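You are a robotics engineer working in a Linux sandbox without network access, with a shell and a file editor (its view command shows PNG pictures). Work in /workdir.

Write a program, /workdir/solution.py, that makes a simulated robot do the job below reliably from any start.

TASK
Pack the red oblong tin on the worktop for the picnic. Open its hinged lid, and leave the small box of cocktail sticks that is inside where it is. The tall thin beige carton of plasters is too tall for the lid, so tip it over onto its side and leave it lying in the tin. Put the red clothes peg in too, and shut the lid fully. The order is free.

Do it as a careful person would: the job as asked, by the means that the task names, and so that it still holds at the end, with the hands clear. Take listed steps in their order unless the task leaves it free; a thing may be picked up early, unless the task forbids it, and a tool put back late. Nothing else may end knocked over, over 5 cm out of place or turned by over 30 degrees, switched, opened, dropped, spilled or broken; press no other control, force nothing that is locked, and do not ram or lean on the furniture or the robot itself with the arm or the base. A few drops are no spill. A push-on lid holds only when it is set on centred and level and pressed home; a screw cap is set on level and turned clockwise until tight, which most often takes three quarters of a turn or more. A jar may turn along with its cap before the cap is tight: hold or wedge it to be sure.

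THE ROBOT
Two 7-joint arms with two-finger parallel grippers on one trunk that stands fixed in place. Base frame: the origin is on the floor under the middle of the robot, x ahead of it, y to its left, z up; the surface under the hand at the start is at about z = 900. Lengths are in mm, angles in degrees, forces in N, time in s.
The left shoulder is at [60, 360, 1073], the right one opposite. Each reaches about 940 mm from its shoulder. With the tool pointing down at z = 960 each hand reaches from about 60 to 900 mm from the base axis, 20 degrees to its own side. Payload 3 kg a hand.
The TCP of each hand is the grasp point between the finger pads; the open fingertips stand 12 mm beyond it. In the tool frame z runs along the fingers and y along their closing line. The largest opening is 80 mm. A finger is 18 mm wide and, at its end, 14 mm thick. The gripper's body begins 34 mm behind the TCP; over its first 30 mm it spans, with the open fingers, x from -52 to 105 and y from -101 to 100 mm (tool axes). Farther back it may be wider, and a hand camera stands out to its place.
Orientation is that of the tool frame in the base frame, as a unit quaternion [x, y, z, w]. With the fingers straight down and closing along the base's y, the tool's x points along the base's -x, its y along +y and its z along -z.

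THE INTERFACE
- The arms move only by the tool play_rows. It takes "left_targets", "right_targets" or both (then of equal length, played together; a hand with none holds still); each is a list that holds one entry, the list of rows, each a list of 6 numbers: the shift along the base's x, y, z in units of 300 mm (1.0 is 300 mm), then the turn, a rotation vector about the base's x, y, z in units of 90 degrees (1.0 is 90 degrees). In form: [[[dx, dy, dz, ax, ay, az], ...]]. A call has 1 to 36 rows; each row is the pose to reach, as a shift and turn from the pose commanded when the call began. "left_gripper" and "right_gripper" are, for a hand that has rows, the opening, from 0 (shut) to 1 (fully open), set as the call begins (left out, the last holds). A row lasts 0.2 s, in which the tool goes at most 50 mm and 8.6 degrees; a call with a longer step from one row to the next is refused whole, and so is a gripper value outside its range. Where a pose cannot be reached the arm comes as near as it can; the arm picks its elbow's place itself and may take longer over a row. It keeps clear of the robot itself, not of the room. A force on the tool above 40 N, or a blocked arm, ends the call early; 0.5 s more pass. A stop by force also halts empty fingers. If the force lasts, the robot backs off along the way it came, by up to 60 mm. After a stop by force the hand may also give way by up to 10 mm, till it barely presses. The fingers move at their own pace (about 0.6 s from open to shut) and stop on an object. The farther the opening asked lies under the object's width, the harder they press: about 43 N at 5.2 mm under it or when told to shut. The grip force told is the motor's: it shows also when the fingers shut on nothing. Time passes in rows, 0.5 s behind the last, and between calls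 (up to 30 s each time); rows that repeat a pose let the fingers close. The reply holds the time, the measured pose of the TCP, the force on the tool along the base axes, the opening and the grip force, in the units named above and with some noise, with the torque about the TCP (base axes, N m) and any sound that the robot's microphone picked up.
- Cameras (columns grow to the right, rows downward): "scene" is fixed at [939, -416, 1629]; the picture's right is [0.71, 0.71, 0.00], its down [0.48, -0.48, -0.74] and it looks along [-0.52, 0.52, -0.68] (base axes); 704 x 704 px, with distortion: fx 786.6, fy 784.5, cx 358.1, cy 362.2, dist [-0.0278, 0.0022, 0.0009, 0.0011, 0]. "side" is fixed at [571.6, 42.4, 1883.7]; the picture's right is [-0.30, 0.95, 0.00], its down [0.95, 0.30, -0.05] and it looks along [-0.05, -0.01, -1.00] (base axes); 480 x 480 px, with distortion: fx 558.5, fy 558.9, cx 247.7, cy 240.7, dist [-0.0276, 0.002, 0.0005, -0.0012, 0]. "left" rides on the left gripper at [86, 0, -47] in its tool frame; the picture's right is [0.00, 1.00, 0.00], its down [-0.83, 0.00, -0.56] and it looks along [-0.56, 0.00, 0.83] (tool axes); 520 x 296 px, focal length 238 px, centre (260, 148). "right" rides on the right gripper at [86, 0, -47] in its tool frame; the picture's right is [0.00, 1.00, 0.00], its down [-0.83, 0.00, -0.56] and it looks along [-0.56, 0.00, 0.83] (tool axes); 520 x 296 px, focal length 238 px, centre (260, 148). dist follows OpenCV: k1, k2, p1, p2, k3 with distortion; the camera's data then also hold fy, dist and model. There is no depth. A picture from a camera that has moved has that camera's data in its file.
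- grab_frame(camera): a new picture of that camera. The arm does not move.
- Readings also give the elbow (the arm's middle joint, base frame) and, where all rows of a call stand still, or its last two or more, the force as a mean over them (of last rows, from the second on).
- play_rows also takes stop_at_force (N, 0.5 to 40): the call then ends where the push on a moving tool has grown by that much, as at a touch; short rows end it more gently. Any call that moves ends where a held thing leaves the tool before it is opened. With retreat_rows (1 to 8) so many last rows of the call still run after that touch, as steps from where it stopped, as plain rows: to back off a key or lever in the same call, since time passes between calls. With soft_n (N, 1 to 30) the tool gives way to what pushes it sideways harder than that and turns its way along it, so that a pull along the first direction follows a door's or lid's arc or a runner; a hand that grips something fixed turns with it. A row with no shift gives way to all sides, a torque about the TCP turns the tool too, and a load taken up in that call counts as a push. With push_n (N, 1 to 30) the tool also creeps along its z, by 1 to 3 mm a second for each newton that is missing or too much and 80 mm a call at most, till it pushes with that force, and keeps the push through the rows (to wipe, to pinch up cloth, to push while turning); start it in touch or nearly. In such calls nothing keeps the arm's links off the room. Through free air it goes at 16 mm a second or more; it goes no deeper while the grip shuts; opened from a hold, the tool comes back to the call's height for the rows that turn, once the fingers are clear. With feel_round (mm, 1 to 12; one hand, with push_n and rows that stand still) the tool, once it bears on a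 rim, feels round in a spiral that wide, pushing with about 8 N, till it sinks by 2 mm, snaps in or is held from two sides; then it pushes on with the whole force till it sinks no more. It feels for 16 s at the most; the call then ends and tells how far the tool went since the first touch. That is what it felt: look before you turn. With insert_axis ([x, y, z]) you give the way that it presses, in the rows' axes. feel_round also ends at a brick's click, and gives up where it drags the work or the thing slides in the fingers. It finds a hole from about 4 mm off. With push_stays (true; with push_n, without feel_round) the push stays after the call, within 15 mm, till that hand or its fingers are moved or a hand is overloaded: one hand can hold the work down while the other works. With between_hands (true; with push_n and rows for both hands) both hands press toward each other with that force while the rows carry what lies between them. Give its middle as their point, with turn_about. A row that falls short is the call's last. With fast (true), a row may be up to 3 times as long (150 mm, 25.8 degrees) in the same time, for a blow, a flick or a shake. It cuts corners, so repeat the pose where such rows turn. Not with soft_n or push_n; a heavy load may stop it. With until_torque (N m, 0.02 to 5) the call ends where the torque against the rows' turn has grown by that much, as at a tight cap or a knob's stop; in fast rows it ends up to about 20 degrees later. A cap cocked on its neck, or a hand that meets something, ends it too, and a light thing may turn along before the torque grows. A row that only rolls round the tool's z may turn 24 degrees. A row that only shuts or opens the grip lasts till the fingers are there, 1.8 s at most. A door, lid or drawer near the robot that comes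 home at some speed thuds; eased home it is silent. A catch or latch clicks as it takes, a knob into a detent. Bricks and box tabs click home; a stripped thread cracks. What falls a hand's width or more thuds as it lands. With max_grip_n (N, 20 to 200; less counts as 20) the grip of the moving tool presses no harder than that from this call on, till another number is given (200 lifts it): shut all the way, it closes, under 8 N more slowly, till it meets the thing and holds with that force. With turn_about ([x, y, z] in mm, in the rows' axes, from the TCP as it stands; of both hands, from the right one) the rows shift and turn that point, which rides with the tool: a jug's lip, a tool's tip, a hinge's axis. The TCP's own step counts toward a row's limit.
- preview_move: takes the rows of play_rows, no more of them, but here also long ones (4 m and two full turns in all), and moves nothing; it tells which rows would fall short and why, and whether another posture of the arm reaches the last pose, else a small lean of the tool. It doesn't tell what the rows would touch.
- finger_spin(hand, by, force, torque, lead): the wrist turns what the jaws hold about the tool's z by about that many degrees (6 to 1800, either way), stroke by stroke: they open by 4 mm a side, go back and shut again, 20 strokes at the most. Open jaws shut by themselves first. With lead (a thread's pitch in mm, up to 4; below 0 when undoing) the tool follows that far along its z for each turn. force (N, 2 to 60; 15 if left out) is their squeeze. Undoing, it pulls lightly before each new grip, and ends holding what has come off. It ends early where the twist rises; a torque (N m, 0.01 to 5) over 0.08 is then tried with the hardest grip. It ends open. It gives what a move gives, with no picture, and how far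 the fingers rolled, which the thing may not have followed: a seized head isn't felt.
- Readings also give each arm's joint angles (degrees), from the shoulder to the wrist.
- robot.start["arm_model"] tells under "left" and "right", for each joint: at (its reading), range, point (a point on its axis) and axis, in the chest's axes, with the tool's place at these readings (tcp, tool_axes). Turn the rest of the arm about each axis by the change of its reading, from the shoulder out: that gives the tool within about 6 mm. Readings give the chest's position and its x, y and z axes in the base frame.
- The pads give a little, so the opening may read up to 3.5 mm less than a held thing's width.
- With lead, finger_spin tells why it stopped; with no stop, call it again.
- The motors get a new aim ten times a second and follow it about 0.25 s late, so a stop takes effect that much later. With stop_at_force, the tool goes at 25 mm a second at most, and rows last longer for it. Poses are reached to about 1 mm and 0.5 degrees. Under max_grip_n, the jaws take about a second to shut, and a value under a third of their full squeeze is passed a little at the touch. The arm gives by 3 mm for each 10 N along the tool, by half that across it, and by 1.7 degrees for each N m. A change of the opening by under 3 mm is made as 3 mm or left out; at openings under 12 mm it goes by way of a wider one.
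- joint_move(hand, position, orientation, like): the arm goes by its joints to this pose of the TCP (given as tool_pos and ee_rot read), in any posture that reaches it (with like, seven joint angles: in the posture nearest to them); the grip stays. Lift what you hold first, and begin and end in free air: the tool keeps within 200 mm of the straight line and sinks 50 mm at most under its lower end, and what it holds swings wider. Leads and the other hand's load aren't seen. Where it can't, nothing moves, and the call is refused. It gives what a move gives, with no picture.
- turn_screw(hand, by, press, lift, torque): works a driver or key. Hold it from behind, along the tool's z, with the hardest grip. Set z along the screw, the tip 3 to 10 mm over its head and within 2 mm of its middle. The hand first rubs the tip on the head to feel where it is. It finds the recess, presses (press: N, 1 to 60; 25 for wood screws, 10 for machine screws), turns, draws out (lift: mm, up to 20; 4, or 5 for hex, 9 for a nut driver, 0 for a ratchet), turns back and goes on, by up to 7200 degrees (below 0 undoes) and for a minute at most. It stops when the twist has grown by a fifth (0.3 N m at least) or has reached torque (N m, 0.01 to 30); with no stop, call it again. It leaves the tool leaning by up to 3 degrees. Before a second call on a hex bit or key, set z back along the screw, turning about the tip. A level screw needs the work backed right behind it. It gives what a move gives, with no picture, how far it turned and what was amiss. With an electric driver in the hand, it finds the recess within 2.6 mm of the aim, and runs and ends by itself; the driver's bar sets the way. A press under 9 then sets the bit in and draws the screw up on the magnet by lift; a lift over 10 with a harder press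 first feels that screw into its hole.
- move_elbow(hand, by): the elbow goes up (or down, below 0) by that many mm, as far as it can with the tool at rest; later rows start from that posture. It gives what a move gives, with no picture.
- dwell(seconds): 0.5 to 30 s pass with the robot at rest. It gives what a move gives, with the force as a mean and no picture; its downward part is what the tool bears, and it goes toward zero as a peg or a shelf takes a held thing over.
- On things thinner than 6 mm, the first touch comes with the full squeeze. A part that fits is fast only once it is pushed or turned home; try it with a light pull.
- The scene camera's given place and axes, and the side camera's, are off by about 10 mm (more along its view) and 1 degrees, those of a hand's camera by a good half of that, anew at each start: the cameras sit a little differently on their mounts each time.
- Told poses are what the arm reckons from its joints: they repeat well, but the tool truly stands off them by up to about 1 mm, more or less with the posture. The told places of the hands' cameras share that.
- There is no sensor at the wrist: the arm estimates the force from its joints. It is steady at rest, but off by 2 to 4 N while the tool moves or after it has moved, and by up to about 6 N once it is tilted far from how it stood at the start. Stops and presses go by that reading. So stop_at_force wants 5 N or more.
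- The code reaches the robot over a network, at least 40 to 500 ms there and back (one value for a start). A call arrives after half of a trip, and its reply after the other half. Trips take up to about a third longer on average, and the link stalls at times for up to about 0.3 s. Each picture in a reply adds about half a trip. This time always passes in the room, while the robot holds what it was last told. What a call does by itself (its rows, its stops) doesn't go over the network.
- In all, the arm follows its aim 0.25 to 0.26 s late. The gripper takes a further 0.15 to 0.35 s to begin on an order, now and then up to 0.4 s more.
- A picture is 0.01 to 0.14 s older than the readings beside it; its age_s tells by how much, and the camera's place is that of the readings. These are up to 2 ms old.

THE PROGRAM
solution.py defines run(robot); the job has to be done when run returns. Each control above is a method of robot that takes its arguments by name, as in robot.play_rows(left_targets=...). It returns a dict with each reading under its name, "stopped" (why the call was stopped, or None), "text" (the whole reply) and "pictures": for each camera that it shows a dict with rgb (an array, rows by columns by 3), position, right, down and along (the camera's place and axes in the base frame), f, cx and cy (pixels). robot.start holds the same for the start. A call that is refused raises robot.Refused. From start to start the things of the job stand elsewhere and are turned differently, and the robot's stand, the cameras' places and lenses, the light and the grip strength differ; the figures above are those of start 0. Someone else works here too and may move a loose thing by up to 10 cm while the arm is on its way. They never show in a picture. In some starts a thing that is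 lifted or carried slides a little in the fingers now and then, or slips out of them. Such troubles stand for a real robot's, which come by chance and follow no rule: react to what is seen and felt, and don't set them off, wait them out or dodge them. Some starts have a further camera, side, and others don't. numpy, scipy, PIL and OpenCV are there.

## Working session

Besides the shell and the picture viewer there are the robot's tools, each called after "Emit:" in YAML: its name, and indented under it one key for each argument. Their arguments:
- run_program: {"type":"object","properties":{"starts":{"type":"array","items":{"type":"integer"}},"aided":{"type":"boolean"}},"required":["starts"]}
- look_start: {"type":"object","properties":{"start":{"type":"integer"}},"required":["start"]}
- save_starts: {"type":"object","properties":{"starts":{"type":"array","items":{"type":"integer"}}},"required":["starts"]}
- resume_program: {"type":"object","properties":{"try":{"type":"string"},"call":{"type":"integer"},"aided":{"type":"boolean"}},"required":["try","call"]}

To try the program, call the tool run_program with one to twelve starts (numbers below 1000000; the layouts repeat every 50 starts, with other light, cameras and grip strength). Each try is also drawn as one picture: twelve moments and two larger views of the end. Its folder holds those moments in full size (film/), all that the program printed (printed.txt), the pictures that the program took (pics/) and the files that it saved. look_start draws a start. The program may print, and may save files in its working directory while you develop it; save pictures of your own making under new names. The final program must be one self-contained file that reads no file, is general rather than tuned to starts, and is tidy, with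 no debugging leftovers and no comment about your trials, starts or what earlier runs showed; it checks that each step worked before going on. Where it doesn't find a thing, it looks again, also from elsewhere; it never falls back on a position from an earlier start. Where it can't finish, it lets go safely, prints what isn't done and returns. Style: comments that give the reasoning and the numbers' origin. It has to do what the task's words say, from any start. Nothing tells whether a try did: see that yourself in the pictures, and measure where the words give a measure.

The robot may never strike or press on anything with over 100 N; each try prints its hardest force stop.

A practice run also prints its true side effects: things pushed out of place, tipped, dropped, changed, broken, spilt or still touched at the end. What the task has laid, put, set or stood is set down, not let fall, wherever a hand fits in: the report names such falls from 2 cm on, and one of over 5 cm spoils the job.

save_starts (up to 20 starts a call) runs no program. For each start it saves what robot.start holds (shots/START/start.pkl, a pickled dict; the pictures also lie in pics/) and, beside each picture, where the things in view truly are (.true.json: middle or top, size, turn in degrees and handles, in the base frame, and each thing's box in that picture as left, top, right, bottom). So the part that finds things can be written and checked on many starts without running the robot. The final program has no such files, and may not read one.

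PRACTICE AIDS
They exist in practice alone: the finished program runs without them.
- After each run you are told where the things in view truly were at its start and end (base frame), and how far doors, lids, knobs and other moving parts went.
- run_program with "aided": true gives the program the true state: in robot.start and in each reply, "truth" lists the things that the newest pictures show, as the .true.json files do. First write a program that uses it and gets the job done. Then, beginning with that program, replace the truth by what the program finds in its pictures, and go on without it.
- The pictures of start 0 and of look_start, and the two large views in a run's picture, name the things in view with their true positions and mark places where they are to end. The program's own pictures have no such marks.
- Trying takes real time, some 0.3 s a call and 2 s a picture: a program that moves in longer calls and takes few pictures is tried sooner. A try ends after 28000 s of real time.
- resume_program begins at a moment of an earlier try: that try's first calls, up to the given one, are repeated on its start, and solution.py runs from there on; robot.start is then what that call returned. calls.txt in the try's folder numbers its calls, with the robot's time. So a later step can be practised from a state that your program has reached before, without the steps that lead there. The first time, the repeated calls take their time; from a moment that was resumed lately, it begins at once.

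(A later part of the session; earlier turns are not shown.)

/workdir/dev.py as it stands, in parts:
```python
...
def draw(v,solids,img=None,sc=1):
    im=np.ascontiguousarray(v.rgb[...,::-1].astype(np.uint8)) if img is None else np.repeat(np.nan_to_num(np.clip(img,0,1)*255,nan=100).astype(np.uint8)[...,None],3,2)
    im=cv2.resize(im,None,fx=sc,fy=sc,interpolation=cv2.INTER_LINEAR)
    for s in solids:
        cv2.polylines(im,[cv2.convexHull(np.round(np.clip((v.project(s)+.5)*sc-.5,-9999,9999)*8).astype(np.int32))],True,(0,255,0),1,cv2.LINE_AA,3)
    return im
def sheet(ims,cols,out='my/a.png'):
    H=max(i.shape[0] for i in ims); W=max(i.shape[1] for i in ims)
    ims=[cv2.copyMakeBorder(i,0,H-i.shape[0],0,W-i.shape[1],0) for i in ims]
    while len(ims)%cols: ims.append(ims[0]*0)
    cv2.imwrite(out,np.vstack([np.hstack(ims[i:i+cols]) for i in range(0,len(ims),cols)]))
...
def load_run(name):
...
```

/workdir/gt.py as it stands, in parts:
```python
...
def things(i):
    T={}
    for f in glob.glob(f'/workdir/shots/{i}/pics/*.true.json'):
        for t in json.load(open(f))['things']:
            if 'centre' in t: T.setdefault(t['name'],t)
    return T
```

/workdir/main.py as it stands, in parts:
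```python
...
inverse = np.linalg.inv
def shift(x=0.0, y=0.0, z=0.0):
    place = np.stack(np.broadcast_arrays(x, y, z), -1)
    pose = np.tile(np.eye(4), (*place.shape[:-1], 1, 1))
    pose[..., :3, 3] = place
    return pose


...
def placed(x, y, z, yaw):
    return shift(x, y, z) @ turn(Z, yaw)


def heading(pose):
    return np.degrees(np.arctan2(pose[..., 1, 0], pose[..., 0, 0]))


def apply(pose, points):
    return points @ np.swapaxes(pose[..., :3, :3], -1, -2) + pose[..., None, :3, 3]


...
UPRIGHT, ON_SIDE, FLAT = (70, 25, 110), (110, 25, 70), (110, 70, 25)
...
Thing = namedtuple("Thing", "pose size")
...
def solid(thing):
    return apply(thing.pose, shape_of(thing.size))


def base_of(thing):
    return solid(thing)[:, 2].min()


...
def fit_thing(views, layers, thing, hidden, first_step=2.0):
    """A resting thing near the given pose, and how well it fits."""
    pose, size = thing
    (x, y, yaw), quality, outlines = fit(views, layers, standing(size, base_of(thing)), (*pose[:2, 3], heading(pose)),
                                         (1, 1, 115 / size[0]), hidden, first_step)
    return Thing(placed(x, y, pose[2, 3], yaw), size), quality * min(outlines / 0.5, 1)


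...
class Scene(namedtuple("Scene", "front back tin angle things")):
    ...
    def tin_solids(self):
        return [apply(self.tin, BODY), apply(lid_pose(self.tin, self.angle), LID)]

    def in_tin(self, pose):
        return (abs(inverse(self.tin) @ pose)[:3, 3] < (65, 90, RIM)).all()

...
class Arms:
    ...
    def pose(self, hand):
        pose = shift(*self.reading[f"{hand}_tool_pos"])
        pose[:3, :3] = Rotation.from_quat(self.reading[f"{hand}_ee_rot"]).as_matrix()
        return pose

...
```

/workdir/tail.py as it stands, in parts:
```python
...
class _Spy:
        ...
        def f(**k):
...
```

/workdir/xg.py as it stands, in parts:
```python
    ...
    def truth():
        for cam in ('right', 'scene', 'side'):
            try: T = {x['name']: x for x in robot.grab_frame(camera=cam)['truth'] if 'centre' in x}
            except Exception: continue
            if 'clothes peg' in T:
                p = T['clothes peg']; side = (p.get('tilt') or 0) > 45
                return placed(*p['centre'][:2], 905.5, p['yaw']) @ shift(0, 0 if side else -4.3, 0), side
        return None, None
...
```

```bash
cd /workdir; cat parts/60_plan.py
```

```text
# ---------------------------------------------------------------- planning

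class Scene(namedtuple("Scene", "front back tin angle things")):
    """What is known: the free strip of worktop, the tin, its lid's angle, the loose things."""

    def without(self, *names):
        return self._replace(things={n: t for n, t in self.things.items() if n not in names})

    def having(self, name, thing):
        return self._replace(things={**self.things, name: thing})

    def tin_solids(self):
        return [apply(self.tin, BODY), apply(lid_pose(self.tin, self.angle), LID)]

    def in_tin(self, pose):
        return (abs(inverse(self.tin) @ pose)[:3, 3] < (65, 90, RIM)).all()

    def with_tin(self, tin, angle):
        """What is in the tin moves with it."""
        moved = tin @ inverse(self.tin)
        inside = {n: Thing(moved @ t.pose, t.size) for n, t in self.things.items() if self.in_tin(t.pose)}
        return self._replace(tin=tin, angle=angle, things={**self.things, **inside})

    def inside(self):
        return [n for n, t in self.things.items() if self.in_tin(t.pose)]

    def loose(self, *left_out):
        return list(self.without(*left_out, *self.inside()).things.values())

    def room_boxes(self):
        """The back row has clear glasses, which pictures hardly show, so it counts as steps
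        all along: the mugs' handles, then the height of the jug, then the appliances."""
        steps = [(shift(self.back + x + 300, 0, TOP), (600, 3000, 2 * z)) for x, z in ((-20, 92), (5, 111), (110, 320))]
        return [(shift(700, 0, TOP - 100), (2000, 3000, 200)), *steps]

    def tin_boxes(self):
        lid = lid_pose(self.tin, self.angle)
        boxes = [(lid @ shift(z=(RIM + LID_TOP) / 2), (130, 180, LID_TOP - RIM)), (lid @ shift(71, 0, 84), TAB)]
        for s in (-1, 1):
            boxes += [(self.tin @ shift(64 * s, 0, RIM / 2), (2, 180, RIM)),
                      (self.tin @ shift(0, 88.5 * s, RIM / 2), (130, 3, RIM))]
        return boxes

    def boxes(self):
        """All that is in the way, the worktop first."""
        return self.room_boxes() + self.tin_boxes() + list(self.things.values())


# reach and hold are the tool's pose in the thing's frame before and after the fingers shut.
Grasp = namedtuple("Grasp", "reach hold opening width cost")
Move = namedtuple("Move", "hand grasp goal")
STAND_OFF = shift(z=-70)        # from there, what the fingers aim at is in the picture's middle
# What a plan may allow itself, tried in this order: how near the front edge it puts a thing (one
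# that slips from rim height bounces up to 100 mm), how high it carries, how far the peg's middle
# sinks after it is let go, and how much nearer the back row the hand comes.
Leeway = namedtuple("Leeway", "edge height fall deeper")
LEEWAYS = [Leeway(*n) for n in ((105, 1130, 20, 0), (75, 1130, 20, 0), (75, 1230, 20, 0), (75, 1230, 25, 0),
                                (75, 1230, 36, 0), (75, 1230, 36, 18), (45, 1230, 36, 40))]
# Ways to let the peg go: how steeply it hangs, and how far its low end is above the tin's floor.
HANGS = np.array([(33, 0), (35, 0), (38, 0), (44, 0), (26, 7), (17, 14), (26, 13), (11, 22), (20, 22)])
PLAY = 10.0                     # the fingers open by this much to let go


def carton_grasps(size, tipping):
    """15 mm inside the top. For tipping, at a corner and leaning, so as to stay
    above the worktop through a quarter turn."""
    z = max(size[2] / 2 - 15, 19 - size[2] / 2)
    ways = (grid([size[0] / 2 - 15], (15, 30, 45, 60, 75), (0, 180), (0, 180)) if tipping else
            grid(np.arange(-2, 3) * (size[0] - 38) / 4, (0, 10, -10, 20, -20), (0, 180), [0]))
    poses = turn(Z, ways[:, 3]) @ shift(ways[:, 0], 0, z) @ leaning(ways[:, 1], ways[:, 2])
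    costs = abs(ways[:, 1] - 45) / 3 if tipping else abs(ways[:, 0]) / 2 + abs(ways[:, 1]) / 2
    return [Grasp(p, p, min(size[1] + 35, 80), size[1], c) for p, c in zip(poses, costs)]


def low_grip(x, lean, flip, air=1.2):
    """A grip on the peg with so much air under the fingertips' lowest corner."""
    height = air + 12 * np.cos(np.radians(lean)) + 9 * abs(np.sin(np.radians(lean)))
    return shift(x, 0, height - PEG[2] / 2) @ leaning(lean, flip)


def peg_grasps(packing):
    """The palm is longer than the tin, so the fingertips stay 35 mm above its floor. For
    packing, the peg is thus taken by its jaws with the tool leaning, and then hangs down.
    Where room is short it may be taken askew (it turns as the fingers shut) or end to end.

    The peg tapers, so it bears on the corner of each pad that points to its handles. Beyond
    a lean of 26 degrees that corner would ride over its upper edge and squeeze it out."""
    if packing:
        return [Grasp(grip, grip, 36, 10, 0) for grip in [low_grip(-29, -26, flip, 0.4) for flip in (0, 180)]]
    grasps = []
    for lean, flip in grid((0, 20, -20, 35), (0, 180)):
        grip, lengthwise = low_grip(0, lean, flip), turn(Z, 90) @ low_grip(0, lean, flip)
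        grasps += [Grasp(shift(x) @ turn(Z, askew) @ grip, shift(x) @ grip, 40 + 0.6 * abs(askew), 12,
                         abs(lean) / 4 + abs(askew) / 2 - x / 2)
                   for x, askew in [(-22, 0), *grid([-6], range(-54, 55, 18))] if abs(askew) + abs(lean) < 57]
        grasps.append(Grasp(lengthwise, lengthwise, 80, PEG[0], 60 + abs(lean) / 4))
    return grasps


def packing_goals(scene, name, leeway):
    """Free poses in the tin and their costs. The open lid leaves the palm room only along the
    hinge, so both things lie across the tin: the carton best far from the sticks, the peg
    between them. The peg is let go with its far end on the floor and its middle under 20 mm
    up; higher only where the hand fits in no deeper."""
    sticks = scene.things.get("sticks")
    side = np.sign((inverse(scene.tin) @ sticks.pose)[1, 3]) if sticks else 0
    taken = [scene.things[n] for n in scene.without(name).inside()]
    if name == "carton":
        y, yaw, askew = grid(np.arange(-48, 49, 12) if side else [0], (0, 180), (0, 14, -14) if side else [0]).T
        size, goals = ON_SIDE, placed(0, y, FLOOR + ON_SIDE[2] / 2, yaw + askew)
        costs = abs(y + 33 * side) / 2 + 2 * abs(askew)
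    else:
        x, y, yaw, way = grid((8, 20), np.arange(-54, 55, 9) if side else [0], (0, 180), range(len(HANGS))).T
        hang, above = HANGS[way.astype(int)].T
        fall = above + PEG[0] / 2 * np.sin(np.radians(hang)) + PEG[2] / 2 * (np.cos(np.radians(hang)) - 1)
        size, goals = PEG, placed(x, y, FLOOR + PEG[2] / 2 + fall, yaw) @ turn(Y, hang)
        costs = np.where(fall < leeway.fall, 6 * (fall - fall.min()) + above + abs(y - (20 + above) * side) / 4, np.inf)
        if side and "carton" not in scene.inside():         # keep the carton's place free
            ends = packing_ends(scene, "carton", leeway, True) or packing_ends(scene, "carton", leeway, False)
            taken += [Thing(move.goal, ON_SIDE) for _, move in ends[:1]]
    goals = scene.tin @ goals
    # Nothing is to end on top of something else.
    room = room_round(goals, size, scene.tin_boxes() + [(pose, (*s[:2], 300)) for pose, s in taken])
    free = (room > 2) & (costs < np.inf)
    return goals[free], (costs + 10 * np.maximum(6 - room, 0))[free]


def room_round(poses, size, boxes):
    return gap(apply(poses, thing_balls(Thing(np.eye(4), size))[:, :3]), 5, boxes)


def lowering(scene, goal, size):
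    """How far a thing comes straight down onto its goal: from 25 mm above worktop or rim."""
    return 25 + (TOP + RIM - base_of(Thing(goal, size)) if scene.in_tin(goal) else 0)


def end_costs(scene, name, hand, grasp, poses, taking, margin=0):
    """How awkward it is to take a thing from, or put it at, each pose; inf where it can't be done."""
    worktop, *others = scene.without(name).boxes()
    tools = (poses @ (grasp.reach if taking else grasp.hold))[:, None]
    rises = shift(z=np.linspace(0, lowering(scene, poses[0], scene.things[name].size), 4))
    ways = np.concatenate([rises @ tools, tools @ shift(z=np.linspace(0, STAND_OFF[2, 3], 4)[1:])], 1)
    spare = ease(hand, ways).min(1) - margin
    costs, near = np.full(len(poses), np.inf), spare > 0
    if near.any():
        balls = hand_balls(grasp.opening if taking else grasp.width + PLAY)
        rooms = clearance(hand, ways[near], balls, others) - margin
        fits = (rooms.min(1) > 2) & (clearance(hand, ways[near, 0], balls, [worktop]) > 0.5)
        costs[near] = np.where(fits, np.maximum(25 - spare[near], 0) + 2 * np.maximum(12 - rooms[:, 1:].min(1), 0), np.inf)
    return costs


def carrying(scene, name, hand, start, held, goal, highest):
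    """A route for a held thing to above its goal. What slips out shouldn't fall far or
    off the worktop, so it goes as low as it can, and never beyond the front edge.

    The carton can slide down by 27 mm before it leaves the fingertips, and would then drag
    the tin along by its rim. So the thing also counts 18 mm lower; the route adds 12 mm."""
    end = shift(z=lowering(scene, goal, held.size)) @ goal @ inverse(held.pose)
    slid = [Thing(shift(*-18 * tool[2, :3]) @ held.pose, held.size) for tool in (start, end)]
    balls = np.vstack([hand_balls(held.size[1]), *map(thing_balls, [held, *slid])])
    heights = np.arange(min(start[2, 3], end[2, 3]), highest, 15)
    return route(hand, start, end, balls, scene.without(name).boxes(), heights, scene.front + 30)


def whole_way(scene, name, move, highest):
    """The tool's poses through a move, or None if the thing can't be carried there."""
    hand, grasp, goal = move
    thing = scene.things[name]
    taken = thing.pose @ grasp.reach
    legs = carrying(scene, name, hand, shift(z=20) @ taken, Thing(inverse(grasp.hold), thing.size), goal, highest)
    if legs is None:
        return None
    return [taken @ STAND_OFF, taken, *legs[1][::4], legs[2][-1], goal @ grasp.hold, goal @ grasp.hold @ STAND_OFF]


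def best_first(offers, count):
    """The cheapest possible few of each hand's (cost, move, ...); alike moves fail alike."""
    offers = sorted((o for o in offers if o[0] < np.inf), key=lambda o: o[0])
    return sorted((o for hand in SIDE for o in [o for o in offers if o[1].hand == hand][:count]), key=lambda o: o[0])


def when_packing(scene, name):
    """The scene as it will be when a thing goes in: the lid open, the peg before the carton."""
    return scene if scene.angle >= AJAR else scene._replace(angle=OPEN).without(*["peg"] * (name == "carton"))


def packing_ends(scene, name, leeway, as_it_lies):
    """The best moves that end in the tin; if as_it_lies, only with grasps that the thing offers now."""
    pose, size = scene.things[name]
    if as_it_lies and size not in (ON_SIDE, PEG):
        return []
    goals, goal_costs = packing_goals(scene, name, leeway)
    offers = []
    for hand, grasp in itertools.product(SIDE, peg_grasps(True) if name == "peg" else carton_grasps(ON_SIDE, False)):
        cost = grasp.cost + (end_costs(scene, name, hand, grasp, pose[None], True)[0] if as_it_lies else 0)
        if cost < np.inf and len(goals):
            costs = cost + goal_costs + end_costs(scene, name, hand, grasp, goals, False)
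            offers += [(costs[i], Move(hand, grasp, goals[i])) for i in np.argsort(costs)[:2]]
    return best_first(offers, 10)


def plan_packing(scene, name, leeway, reachable):
    """A move that takes a thing from where it is into the tin, or None."""
    x, _, z = scene.things[name].pose[:3, 3]
    if x < scene.front + leeway.edge - 15 or z > ON_LID:
        return None
    ahead, scene = scene.angle < AJAR, when_packing(scene, name)
    for _, move in best_first(packing_ends(scene, name, leeway, True), 3):
        way = whole_way(scene, name, move, leeway.height)
        if way and (ahead or reachable(move.hand, way)):
            return move
    return None


def free_spots(scene, name, edge):
    """Places on the worktop with room round them, those on the way to the tin first."""
    spots = grid(np.arange(scene.front + edge, scene.back - 70, 45), np.arange(-480, 481, 40), [TOP + 10])
    spots = spots[gap(spots[:, None], 0, scene.without(name).boxes()[1:]) > 65]
    length = sum(k * np.linalg.norm((spots - p[:3, 3])[:, :2], axis=1)
                 for k, p in ((1, scene.things[name].pose), (1.3, scene.tin)))
    return spots[np.argsort(length + np.maximum(scene.front + 120 - spots[:, 0], 0))]


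def plan_setting_out(scene, name, leeway, reachable, may_tip=True):
    """A move on the worktop that brings a thing nearer to being packed, or None. It tips the
    carton onto its narrow side (a flat one first onto its end), turns a thing or hands it over."""
    pose, size = scene.things[name]
    tipping = may_tip and size in (UPRIGHT, FLAT)
    after = size[::-1] if tipping else size
    takes = best_first([(grasp.cost + end_costs(scene, name, hand, grasp, pose[None], True)[0], Move(hand, grasp, None))
                        for grasp in (peg_grasps(False) if size == PEG else carton_grasps(size, tipping))
                        for hand in SIDE], 8)
    if after in (ON_SIDE, PEG):
        later = when_packing(scene, name).having(name, Thing(pose, after))
        nexts = packing_ends(later, name, leeway, False)
    else:       # it has yet to be tipped, which is easiest with the tool leaning half-way
        later = scene.having(name, Thing(pose, after))
        nexts = [(0, Move(hand, grasp, None)) for grasp in carton_grasps(after, True) for hand in SIDE if not grasp.cost]
    tried = 0
    for x, y, _ in free_spots(scene, name, leeway.edge) if takes and nexts else ():
        rests = placed(x, y, TOP + after[2] / 2, np.arange(0, 360, 22.5))
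        # The other loose thing needs room for the hand as well.
        room = np.minimum(room_round(rests, after, scene.without(name).boxes()[1:]),
                          room_round(rests, after, scene.loose(name)) - 60)
        useful = (room > 35) & (tipping | (mismatch(rests, pose, cuboid(after)) > 15))
        # The next grip gets a margin, as the thing will lie a little differently.
        onward = np.array([cost + end_costs(later, name, move.hand, move.grasp, rests, True, 6) for cost, move in nexts])
        onward += np.where(useful, 0, np.inf)
        offers = []
        for cost, (hand, grasp, _) in takes if onward.min() < np.inf else ():
            # Tipping brings the grasped side to the top.
            goals = rests @ turn(Y, -90) @ turn(Z, 180 * (grasp.hold[0, 3] < 0)) if tipping else rests
            costs = (cost + onward.min(0) + 10 * np.linalg.norm(goals[:, :3, 1] - pose[:3, 1], axis=1)
                     + end_costs(scene, name, hand, grasp, goals, False))
            i = np.argmin(costs)
            offers.append((costs[i], Move(hand, grasp, goals[i]), Thing(rests[i], after), nexts[np.argmin(onward[:, i])][1]))
        for _, move, rest, then in best_first(offers, 1):
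            way = whole_way(scene, name, move, leeway.height)
            if (way and (then.goal is None or whole_way(later.having(name, rest), name, then, leeway.height))
                    and reachable(move.hand, way)):
                return move
            tried += 1
        if tried > 40:
            break
    return None


def plan_shifting(scene, name, leeway, reachable):
    """A move that takes a carton to where it can be tipped, or None."""
    return plan_setting_out(scene, name, leeway, reachable, False) if scene.things[name].size in (UPRIGHT, FLAT) else None


def plan_move(scene, name, reachable):
    """The next move toward packing a thing, taking no more leeway than is needed, or None."""
    for leeway, planner in [*itertools.product(LEEWAYS, (plan_packing, plan_setting_out)),
                            *itertools.product(LEEWAYS, [plan_shifting])]:
        move = planner(scene._replace(back=scene.back + leeway.deeper), name, leeway, reachable)
        if move:
            return move
    return None


def carton_first(scene):
    """The peg is best packed first, since the fingers that hold it need more room than the carton
    does. But where it can't be lowered to the floor, it might bounce into the carton's place."""
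    def plan(state, name):
        return plan_move(state, name, lambda *_: True)

    peg = plan(scene, "peg")
    dropped = peg and base_of(Thing(peg.goal, PEG)) > TOP + FLOOR + 5
    carton = dropped and plan(scene, "carton")
    return bool(carton and scene.in_tin(carton.goal) and plan(scene.having("carton", Thing(carton.goal, ON_SIDE)), "peg"))


def tools_at(tin, lean, flip, points, x, z):
    """Tool poses, leaning toward the tin's front, that have the points at (x, 0, z) when unflipped."""
    tools = tin @ leaning(lean) @ shift(-x, 0, -z) @ turn(Z, flip)
    tools[:, :3, 3] += points[:, :3, 3] - tin[:3, 3]
    return tools


def lid_angles(start, end):
    return np.linspace(start, end, int(abs(end - start) / 3) + 2)


def leading(tin, lean, flip, start, end):
    """The tool's poses as it leads the lid by its tab, which juts 12 mm from the lid's edge.
    The fingers, 18 mm wide, pinch its sides 6 mm from their tips and keep 2.5 mm off that edge."""
    angles = lid_angles(start, end)
    slant = np.radians(angles + lean)
    grips = lid_pose(tin, angles) @ shift(67.5 + 6 * abs(np.sin(slant)) + 9 * abs(np.cos(slant)), 0, 84)
    return tools_at(tin, lean, flip, grips, 0 * angles, 6)


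def pushing(tin, lean, flip, start, end):
    """The tool's poses as shut fingers push the tab's underside, from 8 degrees ahead of it.
    They overlap it by 9 mm; once the lid slants away from them, their tips bear on it."""
    angles = lid_angles(start - 8, end)
    side = 9 + 9 * np.tan(np.radians(np.maximum(angles + lean - 90, 0)))
    return tools_at(tin, lean, flip, lid_pose(tin, angles) @ shift(77, 0, 82), side, 3)


def shutting(tin, lean, flip, start, end):
    """The tool's poses as shut fingers push the lid over, from 6 degrees behind it. While it leans
    against them, they overlap the tab's end by 17 mm; then their tips bear on its top."""
    angles = lid_angles(start + 6, end)
    slant = np.radians(np.minimum(angles + lean, 90))
    beyond = np.radians(angles + lean) - slant
    tips = shift(77 - 17 * np.cos(beyond) + 9 * np.sin(beyond) - 12 * np.cos(slant), 0,
                 LID_TOP + 17 * np.sin(beyond) + 9 * np.cos(beyond) * abs(np.sin(slant)))
    return tools_at(tin, lean, flip, lid_pose(tin, angles) @ tips, 0 * angles, 12)


def plan_lid(scene, manner, end, reachable):
    """The hand, lean and flip with which to turn the lid to an angle."""
    found = []
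    for deeper, hand, (lean, flip) in itertools.product({leeway.deeper for leeway in LEEWAYS}, SIDE,
                                                        grid(range(-20, 41, 10), (0, 180))):
        others = scene._replace(back=scene.back + deeper).room_boxes() + list(scene.things.values())
        way = manner(scene.tin, lean, flip, scene.angle, end)
        way = np.concatenate([way[:1] @ STAND_OFF, way[::4], way[-1:], way[-1:] @ shift(z=-30)])
        spare, room = ease(hand, way).min(), clearance(hand, way, hand_balls(45), others).min()
        for tool, angle in ((way[1], scene.angle), (way[-2], end)):
            room = min(room, gap(apply(tool, PALM[:, :3]), PALM[:, 3], scene._replace(angle=angle).tin_boxes()))
        if spare > 0 and room > 3 and np.ptp(last_joint(hand, way)) < 90:
            cost = 10 * deeper + max(30 - spare, 0) + max(20 - room, 0) + abs(lean + 5) / 2
            found.append((cost, hand, lean, flip, way))
    for _, hand, lean, flip, way in sorted(found, key=lambda f: f[0]):
        if reachable(hand, way):
            return hand, lean, flip
    raise GiveUp("neither hand reaches the lid's tab")


def plan_look(scene, target, toward, at_work):
    """A hand and pose from which the camera sees a point from about that direction."""
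    yaws, leans, distances = grid(np.arange(0, 360, 30), (0, 12, 24, 34), (280, 330)).T
    tools = turn(Z, yaws) @ leaning(leans)
    cameras = tools @ CAMERA
    tools[:, :3, 3] = target - distances[:, None] * cameras[:, :3, 2] - cameras[:, :3, 3]
    off = np.degrees(np.arccos(np.clip(-cameras[:, :3, 2] @ unit(toward), -1, 1)))
    offers = []
    for hand in SIDE:
        spare, room = ease(hand, tools), clearance(hand, tools[:, None], hand_balls(80), scene.boxes())[:, 0]
        costs = 2 * off + distances / 10 + np.maximum(30 - spare, 0) + 15 * (hand != at_work[0])
        costs += abs(last_joint(hand, tools) - last_joint(hand, at_work[1][hand])) / 15
        costs[(spare < 5) | (room < 20)] = np.inf
        offers.append((costs.min(), hand, tools[np.argmin(costs)]))
    cost, hand, pose = min(offers, key=lambda o: o[0])
    return (hand, pose) if cost < np.inf else None
```

```bash
cd /workdir; ls runs | tail -14; cat runs/021_start160/log.txt | cut -c1-220; python3 - <<'E'
from dev import *
V,C=load_run('021_start160')
for i,v in enumerate(V):
    t=v.truth.get('crackers tin')
    if i>=8: print(i,v.where[-3:],None if v.scene is None else (v.scene.tin[:2,3],round(float(heading(v.scene.tin)),1),round(v.scene.angle)), t and (t['centre'],t.get('yaw')))
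E
```

```text
020_start121
020_start133
021_start150
021_start151
021_start152
021_start153
021_start154
021_start155
021_start156
021_start157
021_start158
021_start159
021_start160
021_start161
   39 v7 tin (682.3 -53.7 900.0|-165.3 p-0.0) 0.00 0.62
   39 v7 carton (573.0 234.1 955.0|50.4 p-0.0)h110 0.63
   39 v7 peg (546.3 -156.8 905.5|142.5 p-0.0)h11 0.67
   76 v8 lettering [0.03 None]
   76 v8 move carton right (664.0 120.0 935.0|128.6 p90.0) 10.00 (627.0 135.3 955.0|-22.5 p-75.0)
   82 v9 carton (573.3 233.8 955.0|50.9 p-0.0)h110 0.77 (573.0 233.5 955.0|50.9 p-0.0)h110 0.77
   91 v10 width 24.50 25
   93 v11 width 24.50 25
  105 v12 width 24.50 25
  105 v12 call 39 STOP {}
  107 v12 put short 5.35 STOP
  114 v13 carton (670.0 117.0 935.0|159.1 p-0.0)h70 0.67 (655.4 122.6 935.0|158.5 p-0.0)h70 0.61
  114 v13 move peg right (589.0 -200.0 905.5|112.5 p-0.0) 26.00 (591.3 -205.5 915.6|112.5 p-20.0)
  126 v14 peg (545.6 -156.1 905.5|142.5 p-0.0)h11 0.72 (545.7 -156.0 905.5|142.5 p-0.0)h11 0.72
  137 v15 width 13.00 12
  139 v16 width 13.00 12
  146 v17 width 13.00 12
  149 v17 put short 0.92 None
  155 v18 peg (590.5 -203.0 905.5|111.7 p-0.0)h11 0.77 (590.3 -202.8 905.5|111.7 p-0.0)h11 0.77
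  155 v18 lid right -10.00 0.00
  164 v19 tin (679.8 -53.2 900.0|15.0 p-0.0) 0.00 0.78
  180 v19 lid short 0.24 27.80 None
  185 v19 lid right -10.00 0.00
  187 v20 tin (685.3 -52.2 900.0|14.4 p-0.0) 71.90 0.61
  197 v20 push short 0.73 None
  202 v21 tin (685.8 -52.2 900.0|14.4 p-0.0) 104.60 0.67
  202 v21 inside sticks (670.9 9.9 916.5|14.2 p-0.0)h25 0.76 (1.0 63.9 16.5|-0.2 p-0.0)
  228 v21 move carton left (679.8 -29.0 939.0|14.4 p-0.0) 0.00 (679.8 -29.0 959.0|14.4 p-0.0)
  234 v22 carton (671.5 116.5 935.0|158.0 p-0.0)h70 0.64 (671.3 116.5 935.0|158.0 p-0.0)h70 0.64
  243 v23 width 24.50 25
  243 v23 call 93 STOP {}
  248 v24 width 24.50 25
  260 v25 width 24.50 25
  260 v25 tin (686.3 -51.7 900.0|14.4 p-0.0) 101.00 0.52
  260 v25 call 101 STOP {}
  263 v25 put short 76.32 STOP
  268 v26 width 24.50 25
  280 v27 width 24.50 25
  280 v27 call 110 STOP {}
  282 v27 put short 2.63 STOP
  289 v27 MISHAP the carton met something on its way down
  327 v35 tin (680.2 -54.5 900.0|14.7 p-0.0) 103.10 0.55
  358 v36 tin (680.2 -54.0 900.0|14.7 p-0.0) 103.40 0.68
  358 v36 inside carton (635.4 19.2 916.5|16.8 p-0.0)h25 0.23 (-24.7 82.2 16.5|2.0 p-0.0)
  358 v36 inside peg (640.8 -149.0 909.5|168.2 p-0.0)h11 0.09 (-62.1 -81.9 9.5|153.5 p-0.0)
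  358 v36 carton (683.8 111.4 935.0|157.8 p-0.0)h70 0.73
  358 v36 peg (590.5 -203.6 905.5|111.7 p-0.0)h11 0.74
  392 v36 move carton left (674.1 -30.8 939.0|14.7 p-0.0) 0.00 (674.1 -30.8 959.0|14.7 p-0.0)
  397 v37 carton (684.0 111.4 935.0|157.8 p-0.0)h70 0.80 (668.9 117.7 935.0|157.8 p-0.0)h70 0.68
  407 v38 width 24.20 25
  409 v39 width 24.20 25
  421 v40 width 24.20 25
  421 v40 tin (679.7 -53.0 900.0|15.0 p-0.0) 104.00 0.49
  428 v40 put short 1.01 None
  438 v41 tin (680.2 -53.5 900.0|14.7 p-0.0) 103.40 0.63
  438 v41 inside carton (674.2 -30.5 939.0|14.7 p-0.0)h70 0.78 (0.1 23.7 39.0|0.0 p-0.0)
  446 v41 move peg right (706.3 -74.6 943.5|-165.3 p20.0) 0 (729.5 -68.5 962.4|-165.3 p-6.0)
  453 v42 peg (590.5 -203.3 905.5|111.7 p-0.0)h11 0.76 (590.5 -203.3 905.5|111.7 p-0.0)h11 0.76
  462 v43 width 10.30 10
  465 v44 width 10.30 10
  465 v44 call 168 STOP {}
  469 v44 MISHAP the right hand met something or lost what it held
  507 v52 tin (680.4 -54.5 900.0|14.6 p-0.0) 103.55 0.49
  541 v53 tin (679.9 -53.5 900.0|14.6 p-0.0) 103.25 0.64
  541 v53 inside peg (628.7 -26.1 909.5|-157.0 p-0.0)h11 0.05 (-42.7 39.4 9.5|-171.6 p-0.0)
  541 v53 peg (620.1 -247.3 905.5|69.9 p-0.0)h11 0.68
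  551 v53 move peg right (706.0 -74.6 943.5|-165.5 p20.0) 0 (729.2 -68.6 962.4|-165.5 p-6.0)
  559 v54 peg (620.3 -246.1 905.5|68.3 p-0.0)h11 0.51 (620.1 -246.1 905.5|68.2 p-0.0)h11 0.51
  569 v55 width 10.60 10
  571 v56 width 10.60 10
  582 v57 width 10.60 10
  582 v57 tin (679.4 -54.5 900.0|14.8 p-0.0) 94.25 0.62
  587 v57 put short 0.99 None
  598 v58 tin (679.4 -54.0 900.0|14.6 p-0.0) 103.25 0.68
  598 v58 inside peg (707.6 -75.2 909.5|-161.8 p-0.0)h11 0.50 (22.0 -27.6 9.5|-176.4 p-0.0)
  604 v58 lid left -10.00 0.00
  608 v59 tin (681.9 -54.0 900.0|14.3 p-0.0) 104.45 0.65
  620 v59 call 224  {'heard': 'click'}
  624 v59 shut short 1.01 None
  624 v59 call 225 STOP {}
  626 v59 gape 2.12 [2.20 -0.10 1.40] STOP
  636 v59 cpu 181.74
8 ['find_front', 'look_at', 'look'] (array([682.26, -53.75]), -165.3, 0) ([682.0, -53.0, 940.0], 105.0)
9 ['transfer', 'take', 'look'] (array([682.26, -53.75]), 14.7, 0) ([682.0, -53.0, 940.0], 105.0)
10 ['transfer', 'take', 'look'] (array([682.26, -53.75]), 14.7, 0) ([682.0, -53.0, 940.0], 105.0)
11 ['transfer', 'put', 'look'] (array([682.26, -53.75]), 14.7, 0) ([682.0, -53.0, 940.0], 105.0)
12 ['transfer', 'put', 'look'] (array([682.26, -53.75]), 14.7, 0) ([682.0, -53.0, 940.0], 105.0)
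13 ['step', 'transfer', 'look'] (array([682.26, -53.75]), 14.7, 0) ([682.0, -53.0, 940.0], 105.0)
14 ['transfer', 'take', 'look'] (array([682.26, -53.75]), 14.7, 0) ([682.0, -53.0, 940.0], 105.0)
15 ['transfer', 'take', 'look'] (array([682.26, -53.75]), 14.7, 0) ([682.0, -53.0, 940.0], 105.0)
16 ['transfer', 'put', 'look'] (array([682.26, -53.75]), 14.7, 0) ([682.0, -53.0, 940.0], 105.0)
17 ['transfer', 'put', 'look'] (array([682.26, -53.75]), 14.7, 0) ([682.0, -53.0, 940.0], 105.0)
18 ['step', 'transfer', 'look'] (array([682.26, -53.75]), 14.7, 0) ([682.0, -53.0, 940.0], 105.0)
19 ['lift_lid', 'approach_lid', 'look'] (array([682.26, -53.75]), 14.7, 0) ([682.0, -53.0, 940.0], 105.0)
20 ['push_lid', 'approach_lid', 'look'] (array([682.26, -53.75]), 14.7, 68) ([686.0, -53.0, 940.0], 104.0)
21 ['look_inside', 'look_at', 'look'] (array([682.26, -53.75]), 14.7, 104) ([686.0, -53.0, 940.0], 104.0)
22 ['transfer', 'take', 'look'] (array([685.76, -52.25]), 14.4, 105) ([686.0, -53.0, 940.0], 104.0)
23 ['transfer', 'take', 'look'] (array([685.76, -52.25]), 14.4, 105) ([686.0, -53.0, 940.0], 104.0)
24 ['transfer', 'put', 'look'] (array([685.76, -52.25]), 14.4, 105) ([686.0, -53.0, 940.0], 104.0)
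25 ['transfer', 'put', 'look'] (array([685.76, -52.25]), 14.4, 105) ([686.0, -53.0, 940.0], 104.0)
26 ['put_back', 'put', 'look'] (array([685.76, -52.25]), 14.4, 105) ([680.0, -54.0, 940.0], 105.0)
27 ['put_back', 'put', 'look'] (array([685.76, -52.25]), 14.4, 105) ([680.0, -54.0, 940.0], 105.0)
28 ['work', 'survey', 'look'] (array([685.76, -52.25]), 14.4, 105) ([680.0, -54.0, 940.0], 105.0)
29 ['work', 'survey', 'look'] (array([685.76, -52.25]), 14.4, 105) ([680.0, -54.0, 940.0], 105.0)
30 ['work', 'survey', 'look'] (array([685.76, -52.25]), 14.4, 105) ([680.0, -54.0, 940.0], 105.0)
31 ['work', 'survey', 'look'] (array([685.76, -52.25]), 14.4, 105) ([680.0, -54.0, 940.0], 105.0)
32 ['work', 'survey', 'look'] (array([685.76, -52.25]), 14.4, 105) ([680.0, -54.0, 940.0], 105.0)
33 ['work', 'survey', 'look'] (array([685.76, -52.25]), 14.4, 105) ([680.0, -54.0, 940.0], 105.0)
34 ['work', 'survey', 'look'] (array([685.76, -52.25]), 14.4, 105) ([680.0, -54.0, 940.0], 105.0)
35 ['work', 'survey', 'look'] (array([685.76, -52.25]), 14.4, 105) ([680.0, -54.0, 940.0], 105.0)
36 ['look_inside', 'look_at', 'look'] (array([680.15, -54.53]), 14.7, 103) ([680.0, -54.0, 940.0], 105.0)
37 ['transfer', 'take', 'look'] (array([680.15, -54.03]), 14.7, 103) ([680.0, -54.0, 940.0], 105.0)
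38 ['transfer', 'take', 'look'] (array([680.15, -54.03]), 14.7, 103) ([680.0, -54.0, 940.0], 105.0)
39 ['transfer', 'put', 'look'] (array([680.15, -54.03]), 14.7, 103) ([680.0, -54.0, 940.0], 105.0)
40 ['transfer', 'put', 'look'] (array([680.15, -54.03]), 14.7, 103) ([680.0, -54.0, 940.0], 105.0)
41 ['look_inside', 'look_at', 'look'] (array([680.15, -54.03]), 14.7, 103) ([680.0, -54.0, 940.0], 105.0)
42 ['transfer', 'take', 'look'] (array([680.15, -53.53]), 14.7, 103) ([680.0, -54.0, 940.0], 105.0)
43 ['transfer', 'take', 'look'] (array([680.15, -53.53]), 14.7, 103) ([680.0, -54.0, 940.0], 105.0)
44 ['transfer', 'put', 'look'] (array([680.15, -53.53]), 14.7, 103) ([680.0, -54.0, 940.0], 105.0)
45 ['work', 'survey', 'look'] (array([680.15, -53.53]), 14.7, 103) ([680.0, -54.0, 940.0], 105.0)
46 ['work', 'survey', 'look'] (array([680.15, -53.53]), 14.7, 103) ([680.0, -54.0, 940.0], 105.0)
47 ['work', 'survey', 'look'] (array([680.15, -53.53]), 14.7, 103) ([680.0, -54.0, 940.0], 105.0)
48 ['work', 'survey', 'look'] (array([680.15, -53.53]), 14.7, 103) ([680.0, -54.0, 940.0], 105.0)
49 ['work', 'survey', 'look'] (array([680.15, -53.53]), 14.7, 103) ([680.0, -54.0, 940.0], 105.0)
50 ['work', 'survey', 'look'] (array([680.15, -53.53]), 14.7, 103) ([680.0, -54.0, 940.0], 105.0)
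51 ['work', 'survey', 'look'] (array([680.15, -53.53]), 14.7, 103) ([680.0, -54.0, 940.0], 105.0)
52 ['work', 'survey', 'look'] (array([680.15, -53.53]), 14.7, 103) ([680.0, -54.0, 940.0], 105.0)
53 ['look_inside', 'look_at', 'look'] (array([680.4 , -54.53]), 14.6, 104) ([680.0, -54.0, 940.0], 105.0)
54 ['transfer', 'take', 'look'] (array([679.9 , -53.53]), 14.6, 103) ([680.0, -54.0, 940.0], 105.0)
55 ['transfer', 'take', 'look'] (array([679.9 , -53.53]), 14.6, 103) ([680.0, -54.0, 940.0], 105.0)
56 ['transfer', 'put', 'look'] (array([679.9 , -53.53]), 14.6, 103) ([680.0, -54.0, 940.0], 105.0)
57 ['transfer', 'put', 'look'] (array([679.9 , -53.53]), 14.6, 103) ([680.0, -54.0, 940.0], 105.0)
58 ['look_inside', 'look_at', 'look'] (array([679.9 , -53.53]), 14.6, 103) ([680.0, -54.0, 940.0], 105.0)
59 ['shut_lid', 'approach_lid', 'look'] (array([679.4 , -54.03]), 14.6, 103) ([680.0, -54.0, 940.0], 105.0)
```

```bash
cd /workdir; python3 - <<'E'
from dev import *
V,C=load_run('021_start160')
ims=[]
for i in (13,22,37,25):
    v=V[i]; t=v.truth.get('fabric plasters box'); print(i,t and (t['centre'],t['yaw']), v.scene.things['carton'].pose[:3,3])
for i,p in ((13,(670.0,117.0,159.1)),(22,(671.5,116.5,158.0)),(37,(684,111.4,157.8))):
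    ims.append(draw(V[i],[solid(Thing(placed(p[0],p[1],935,p[2]),ON_SIDE))],sc=1.6))
ims.append(draw(V[25],[],sc=1.6))
sheet(ims,2)
E
```

```text
13 ([683.0, 112.0, 935.0], -112.0) [664. 120. 935.]
22 ([683.0, 112.0, 935.0], -112.0) [670. 117. 935.]
37 ([683.0, 111.0, 935.0], 68.0) [683.79 111.39 935.  ]
25 ([667.0, -32.0, 1040.0], 29.0) [671.5 116.5 935. ]
```

View /workdir/my/a.png

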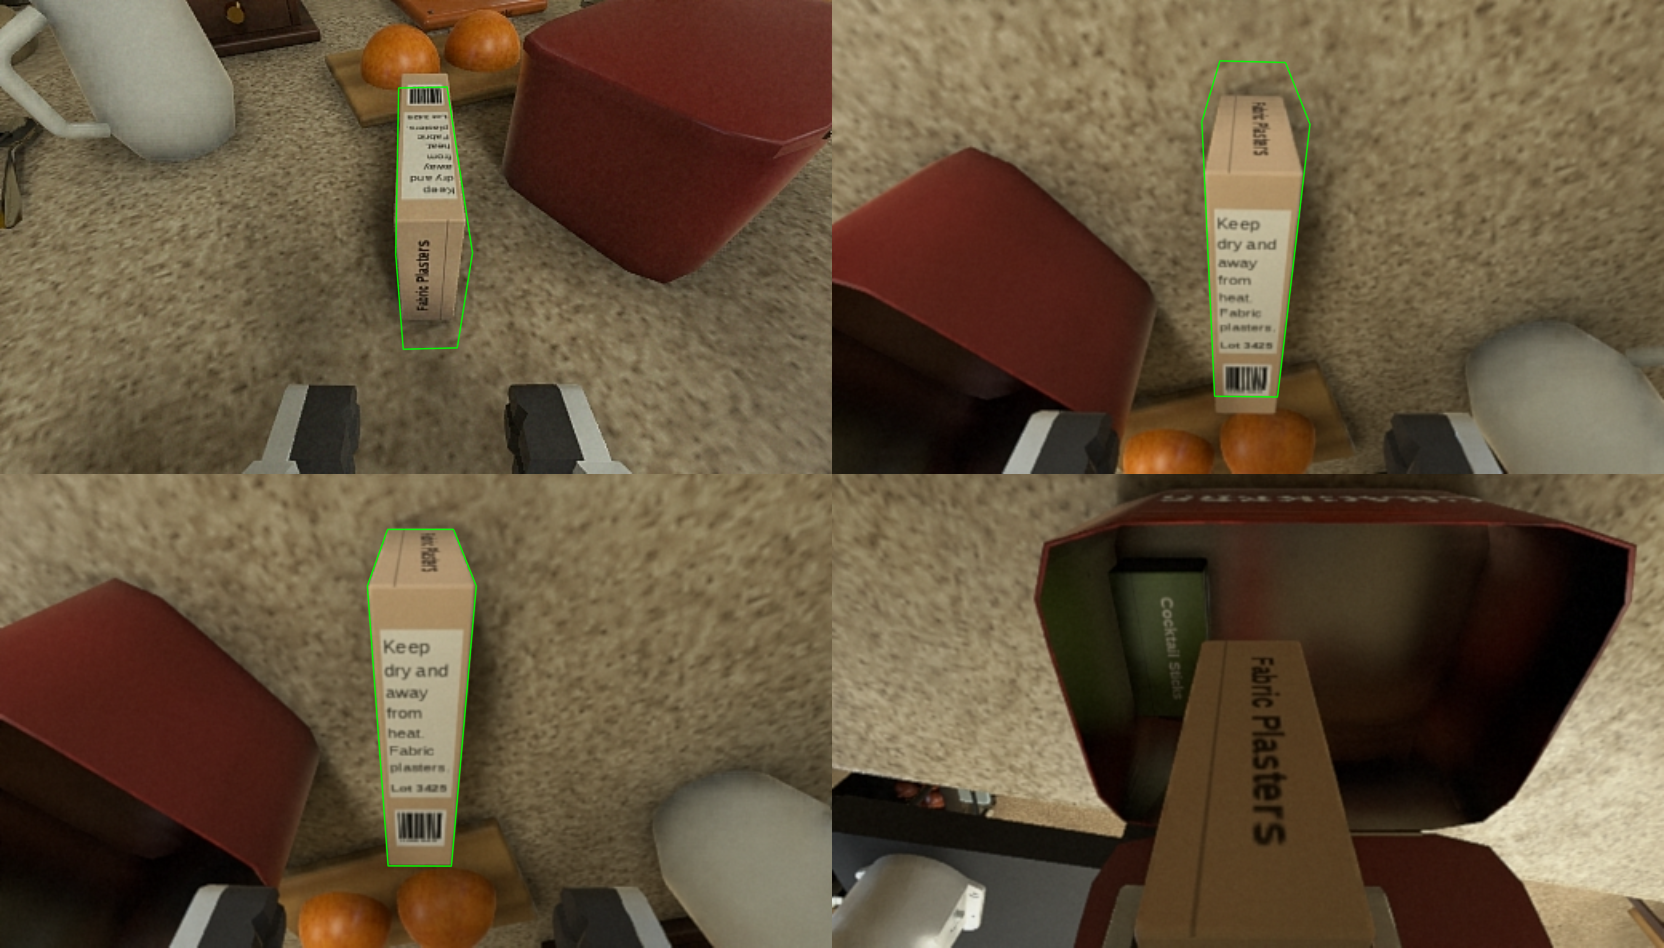

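```bash
cd /workdir; cat > t20.py <<'E'
from dev import *
import sys
rows=[]
for r in sorted(glob.glob('runs/0'+sys.argv[1]+'_start*')):
    r=r.split('/')[1]
    try: V,C=load_run(r)
    except Exception as e: continue
    for i,v in enumerate(V):
        if v.scene is None or v.where[-2] not in ('take','transfer') or v.width<30: continue
        if v.where[-2]=='take' and v.where[-3]!='transfer': continue
        # which thing is looked at
        names=[n for n in ('carton','peg') if n in v.scene.things and not v.scene.in_tin(v.scene.things[n].pose)]
        if not names: continue
        name=min(names,key=lambda n:np.linalg.norm(v.scene.things[n].pose[:3,3]-(v.tool@shift(z=70))[:3,3]))
        old=v.scene.things[name]
        t=v.truth.get('fabric plasters box' if name=='carton' else 'clothes peg')
        if not t or base_of(old)>950: continue
        c=np.array(t['centre'])
        if name=='peg': c=apply(placed(*c,t['yaw']),np.array([[0,-4.3,0]]))[0]
        if np.linalg.norm((c-old.pose[:3,3]))>40: continue
        L=card_layers if name=='carton' else red_layers; hid=v.scene.tin_solids()
        fits=[fit_thing([v],L,Thing(old.pose@shift(x),old.size),hid) for x in (0,-24,-12,12,24)]
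        e=[apply(inverse(f[0].pose),c[None])[0][:2] for f in fits]
        b=int(np.argmax([f[1] for f in fits]))
        rows.append((name,old.size[2],*abs(e[0]),*abs(e[b])))
        wrong=[f[1] for f,x in zip(fits,e) if abs(x[0])>5]; right=[f[1] for f,x in zip(fits,e) if abs(x[0])<=5]
        if abs(e[0]).max()>4 or abs(e[b]).max()>4 or wrong and right and max(wrong)>max(right)-0.03:
            print(r,i,name,old.size[2],' '.join('%.2f(%.0f %.0f)'%(f[1],*x) for f,x in zip(fits,e)),flush=True)
for n,h in (('carton',110),('carton',70),('carton',25),('peg',11)):
    a=np.array([r[2:] for r in rows if r[0]==n and r[1]==h])
    if len(a): print(n,h,len(a),a.mean(0),a.max(0))
E
(python3 t20.py '1[78]' > my/o1.txt 2>&1 &  python3 t20.py '19' > my/o2.txt 2>&1;  python3 t20.py '21' >> my/o2.txt 2>&1; wait); cat my/o1.txt my/o2.txt
```

```text
Traceback (most recent call last):
  File "/workdir/t20.py", line 9, in <module>
    if v.scene is None or v.where[-2] not in ('take','transfer') or v.width<30: continue
                                                                    ^^^^^^^
AttributeError: 'View' object has no attribute 'width'
Traceback (most recent call last):
  File "/workdir/t20.py", line 9, in <module>
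    if v.scene is None or v.where[-2] not in ('take','transfer') or v.width<30: continue
                                                                    ^^^^^^^
AttributeError: 'View' object has no attribute 'width'
Traceback (most recent call last):
  File "/workdir/t20.py", line 9, in <module>
    if v.scene is None or v.where[-2] not in ('take','transfer') or v.width<30: continue
                                                                    ^^^^^^^
AttributeError: 'View' object has no attribute 'width'
```

```bash
cd /workdir; sed -i 's/v.width<30/v.opening<30/' t20.py; export OMP_NUM_THREADS=1; (python3 t20.py '1[78]' > my/o1.txt 2>&1 &  python3 t20.py '19' > my/o2.txt 2>&1;  python3 t20.py '21' >> my/o2.txt 2>&1; wait); cat my/o1.txt my/o2.txt
```

```text
017_start2 15 peg 11 0.19(-4 -6) 0.05(20 -4) 0.05(11 -6) 0.18(-17 -7) 0.17(-30 -9)
017_start2 16 peg 11 0.34(8 15) 0.14(33 14) 0.40(19 15) 0.35(-2 16) 0.32(-15 17)
017_start22 45 carton 25 0.41(-4 5) 0.45(20 5) 0.39(8 5) 0.49(-13 4) 0.44(-20 -1)
017_start22 60 carton 25 0.19(3 -3) 0.21(26 -9) 0.20(19 -6) 0.17(-14 -4) 0.16(-14 -4)
017_start30 9 carton 110 0.68(-1 -1) 0.54(30 -4) 0.73(5 -1) 0.58(-5 1) 0.45(-25 -5)
017_start30 19 carton 110 0.75(1 -0) 0.73(23 -2) 0.69(8 -1) 0.62(-4 -2) 0.47(-28 -5)
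017_start30 26 peg 11 0.00(3 8) 0.00(26 3) 0.00(17 3) 0.00(-7 2) 0.00(-21 3)
017_start30 27 carton 70 0.16(-8 -0) 0.12(16 1) 0.12(2 -0) 0.13(-19 5) 0.18(-32 5)
017_start30 37 carton 70 0.69(1 -1) 0.62(18 -1) 0.63(18 -1) 0.72(-10 -1) 0.72(-24 -1)
017_start6 24 peg 11 0.53(-4 -5) 0.26(13 -5) 0.39(2 -5) 0.55(-10 -5) 0.49(-15 -5)
017_start6 34 peg 11 0.55(-3 -6) 0.27(13 -5) 0.43(3 -6) 0.59(-9 -6) 0.53(-13 -5)
017_start6 42 peg 11 0.46(-2 -5) 0.34(14 -5) 0.40(6 -5) 0.50(-14 -4) 0.48(-19 -4)
018_start64 8 carton 110 0.70(-2 -1) 0.49(17 -1) 0.66(5 -1) 0.69(-10 -1) 0.60(-18 -1)
018_start67 49 peg 11 0.73(1 -8) 0.39(16 -8) 0.63(5 -9) 0.63(-5 -8) 0.39(-17 -9)
018_start67 54 peg 11 0.74(-0 -9) 0.37(16 -9) 0.62(5 -9) 0.68(-3 -9) 0.45(-15 -9)
018_start68 27 carton 70 0.80(-2 -0) 0.78(30 -0) 0.68(15 -0) 0.63(-16 -0) 0.60(-21 -0)
018_start70 13 carton 70 0.83(-0 5) 0.58(14 1) 0.80(6 -0) 0.78(-3 -2) 0.61(-28 -7)
018_start77 12 carton 110 0.81(2 2) 0.70(20 1) 0.80(5 0) 0.73(-3 -1) 0.52(-27 -8)
018_start78 8 carton 110 0.59(1 -0) 0.58(32 -0) 0.51(9 1) 0.55(-16 -1) 0.57(-19 -0)
018_start78 12 carton 70 0.74(13 0) 0.70(32 0) 0.69(28 0) 0.85(0 0) 0.81(-11 0)
carton 110 24 [0.85 0.58 0.94 0.56] [2.21 3.38 4.56 3.38]
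carton 70 38 [1.19 0.59 2.09 0.73] [12.64  5.19 31.96  5.19]
carton 25 6 [1.84 1.93 7.33 2.93] [ 3.66  5.02 26.41  9.11]
peg 11 54 [1.15 1.67 1.8  1.64] [ 8.27 15.3  18.71 14.85]
019_start52 23 carton 70 0.84(0 5) 0.49(21 2) 0.73(5 -1) 0.76(-4 -5) 0.53(-16 -4)
019_start52 63 carton 70 0.67(-12 -1) 0.73(14 -0) 0.77(1 -0) 0.64(-23 -1) 0.62(-27 -1)
019_start52 64 carton 70 0.57(-14 -0) 0.62(13 -0) 0.71(0 -0) 0.55(-26 -0) 0.58(-32 -0)
019_start52 74 carton 70 0.56(-1 -0) 0.39(16 0) 0.45(10 0) 0.54(-18 -2) 0.57(-24 -2)
019_start67 20 carton 25 0.61(0 -1) 0.52(22 -1) 0.44(14 -1) 0.58(-15 -1) 0.52(-24 -1)
019_start67 67 peg 11 0.54(-1 -5) 0.40(15 -7) 0.47(6 -4) 0.46(-4 -5) 0.41(-17 -6)
019_start67 79 peg 11 0.48(-6 -5) 0.28(15 -3) 0.42(3 -3) 0.47(-7 -5) 0.39(-21 -4)
019_start67 84 peg 11 0.50(-4 -4) 0.38(10 -3) 0.49(-3 -3) 0.52(-15 -4) 0.47(-20 -4)
019_start79 63 peg 11 0.66(1 -8) 0.44(21 -9) 0.60(9 -9) 0.61(-1 -8) 0.47(-14 -7)
019_start79 68 peg 11 0.76(1 -9) 0.42(14 -9) 0.75(1 -9) 0.70(-1 -9) 0.41(-13 -10)
019_start82 32 peg 11 0.65(-1 1) 0.33(18 1) 0.52(5 1) 0.62(-4 1) 0.64(-16 0)
019_start84 12 carton 70 0.67(1 -3) 0.47(31 -1) 0.70(5 0) 0.63(-2 -4) 0.43(-18 -2)
019_start85 8 carton 110 0.72(-0 1) 0.62(17 1) 0.73(6 0) 0.59(-4 1) 0.63(-24 -1)
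019_start86 13 carton 70 0.49(-17 -0) 0.77(-0 -0) 0.77(-1 -1) 0.47(-35 -1) 0.47(-35 -1)
carton 110 13 [0.6  0.59 1.14 0.59] [1.49 3.46 5.71 3.41]
carton 70 30 [1.98 0.69 1.53 0.66] [16.8   5.37 23.89  5.37]
carton 25 4 [0.24 0.81 0.24 0.81] [0.35 1.5  0.35 1.5 ]
peg 11 34 [1.49 1.33 1.81 1.36] [ 5.83  9.25 14.91  9.25]
021_start150 8 carton 110 0.64(-2 -2) 0.44(20 5) 0.47(7 -3) 0.70(-19 -1) 0.70(-20 0)
021_start150 12 carton 70 0.90(-0 -1) 0.89(21 -0) 0.86(4 -0) 0.85(-17 -1) 0.85(-18 -1)
021_start153 14 peg 11 0.70(-1 -2) 0.32(16 -2) 0.52(4 -2) 0.68(-6 -2) 0.59(-16 -2)
021_start153 17 peg 11 0.59(0 -1) 0.30(15 -1) 0.54(2 -1) 0.57(-7 -1) 0.53(-14 -1)
021_start153 33 carton 70 0.70(2 -1) 0.71(25 -0) 0.72(12 -1) 0.60(-15 -1) 0.58(-17 -1)
021_start154 9 carton 110 0.75(2 -2) 0.72(17 2) 0.79(15 -1) 0.51(-3 -4) 0.48(-21 2)
021_start156 31 carton 70 0.63(0 1) 0.65(24 1) 0.64(10 1) 0.56(-14 1) 0.54(-18 1)
021_start160 13 carton 70 0.67(-14 0) 0.83(1 -0) 0.74(-3 -1) 0.62(-29 -0) 0.56(-37 -0)
021_start160 22 carton 70 0.64(-12 -0) 0.73(2 -0) 0.82(0 -0) 0.59(-31 -0) 0.62(-32 -0)
carton 110 12 [0.75 0.65 3.35 0.4 ] [ 1.92  2.37 19.64  1.03]
carton 70 27 [1.62 0.68 1.95 0.7 ] [13.93  3.79 23.83  3.79]
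peg 11 34 [0.98 0.78 0.98 0.78] [2.45 3.41 2.45 3.41]
```

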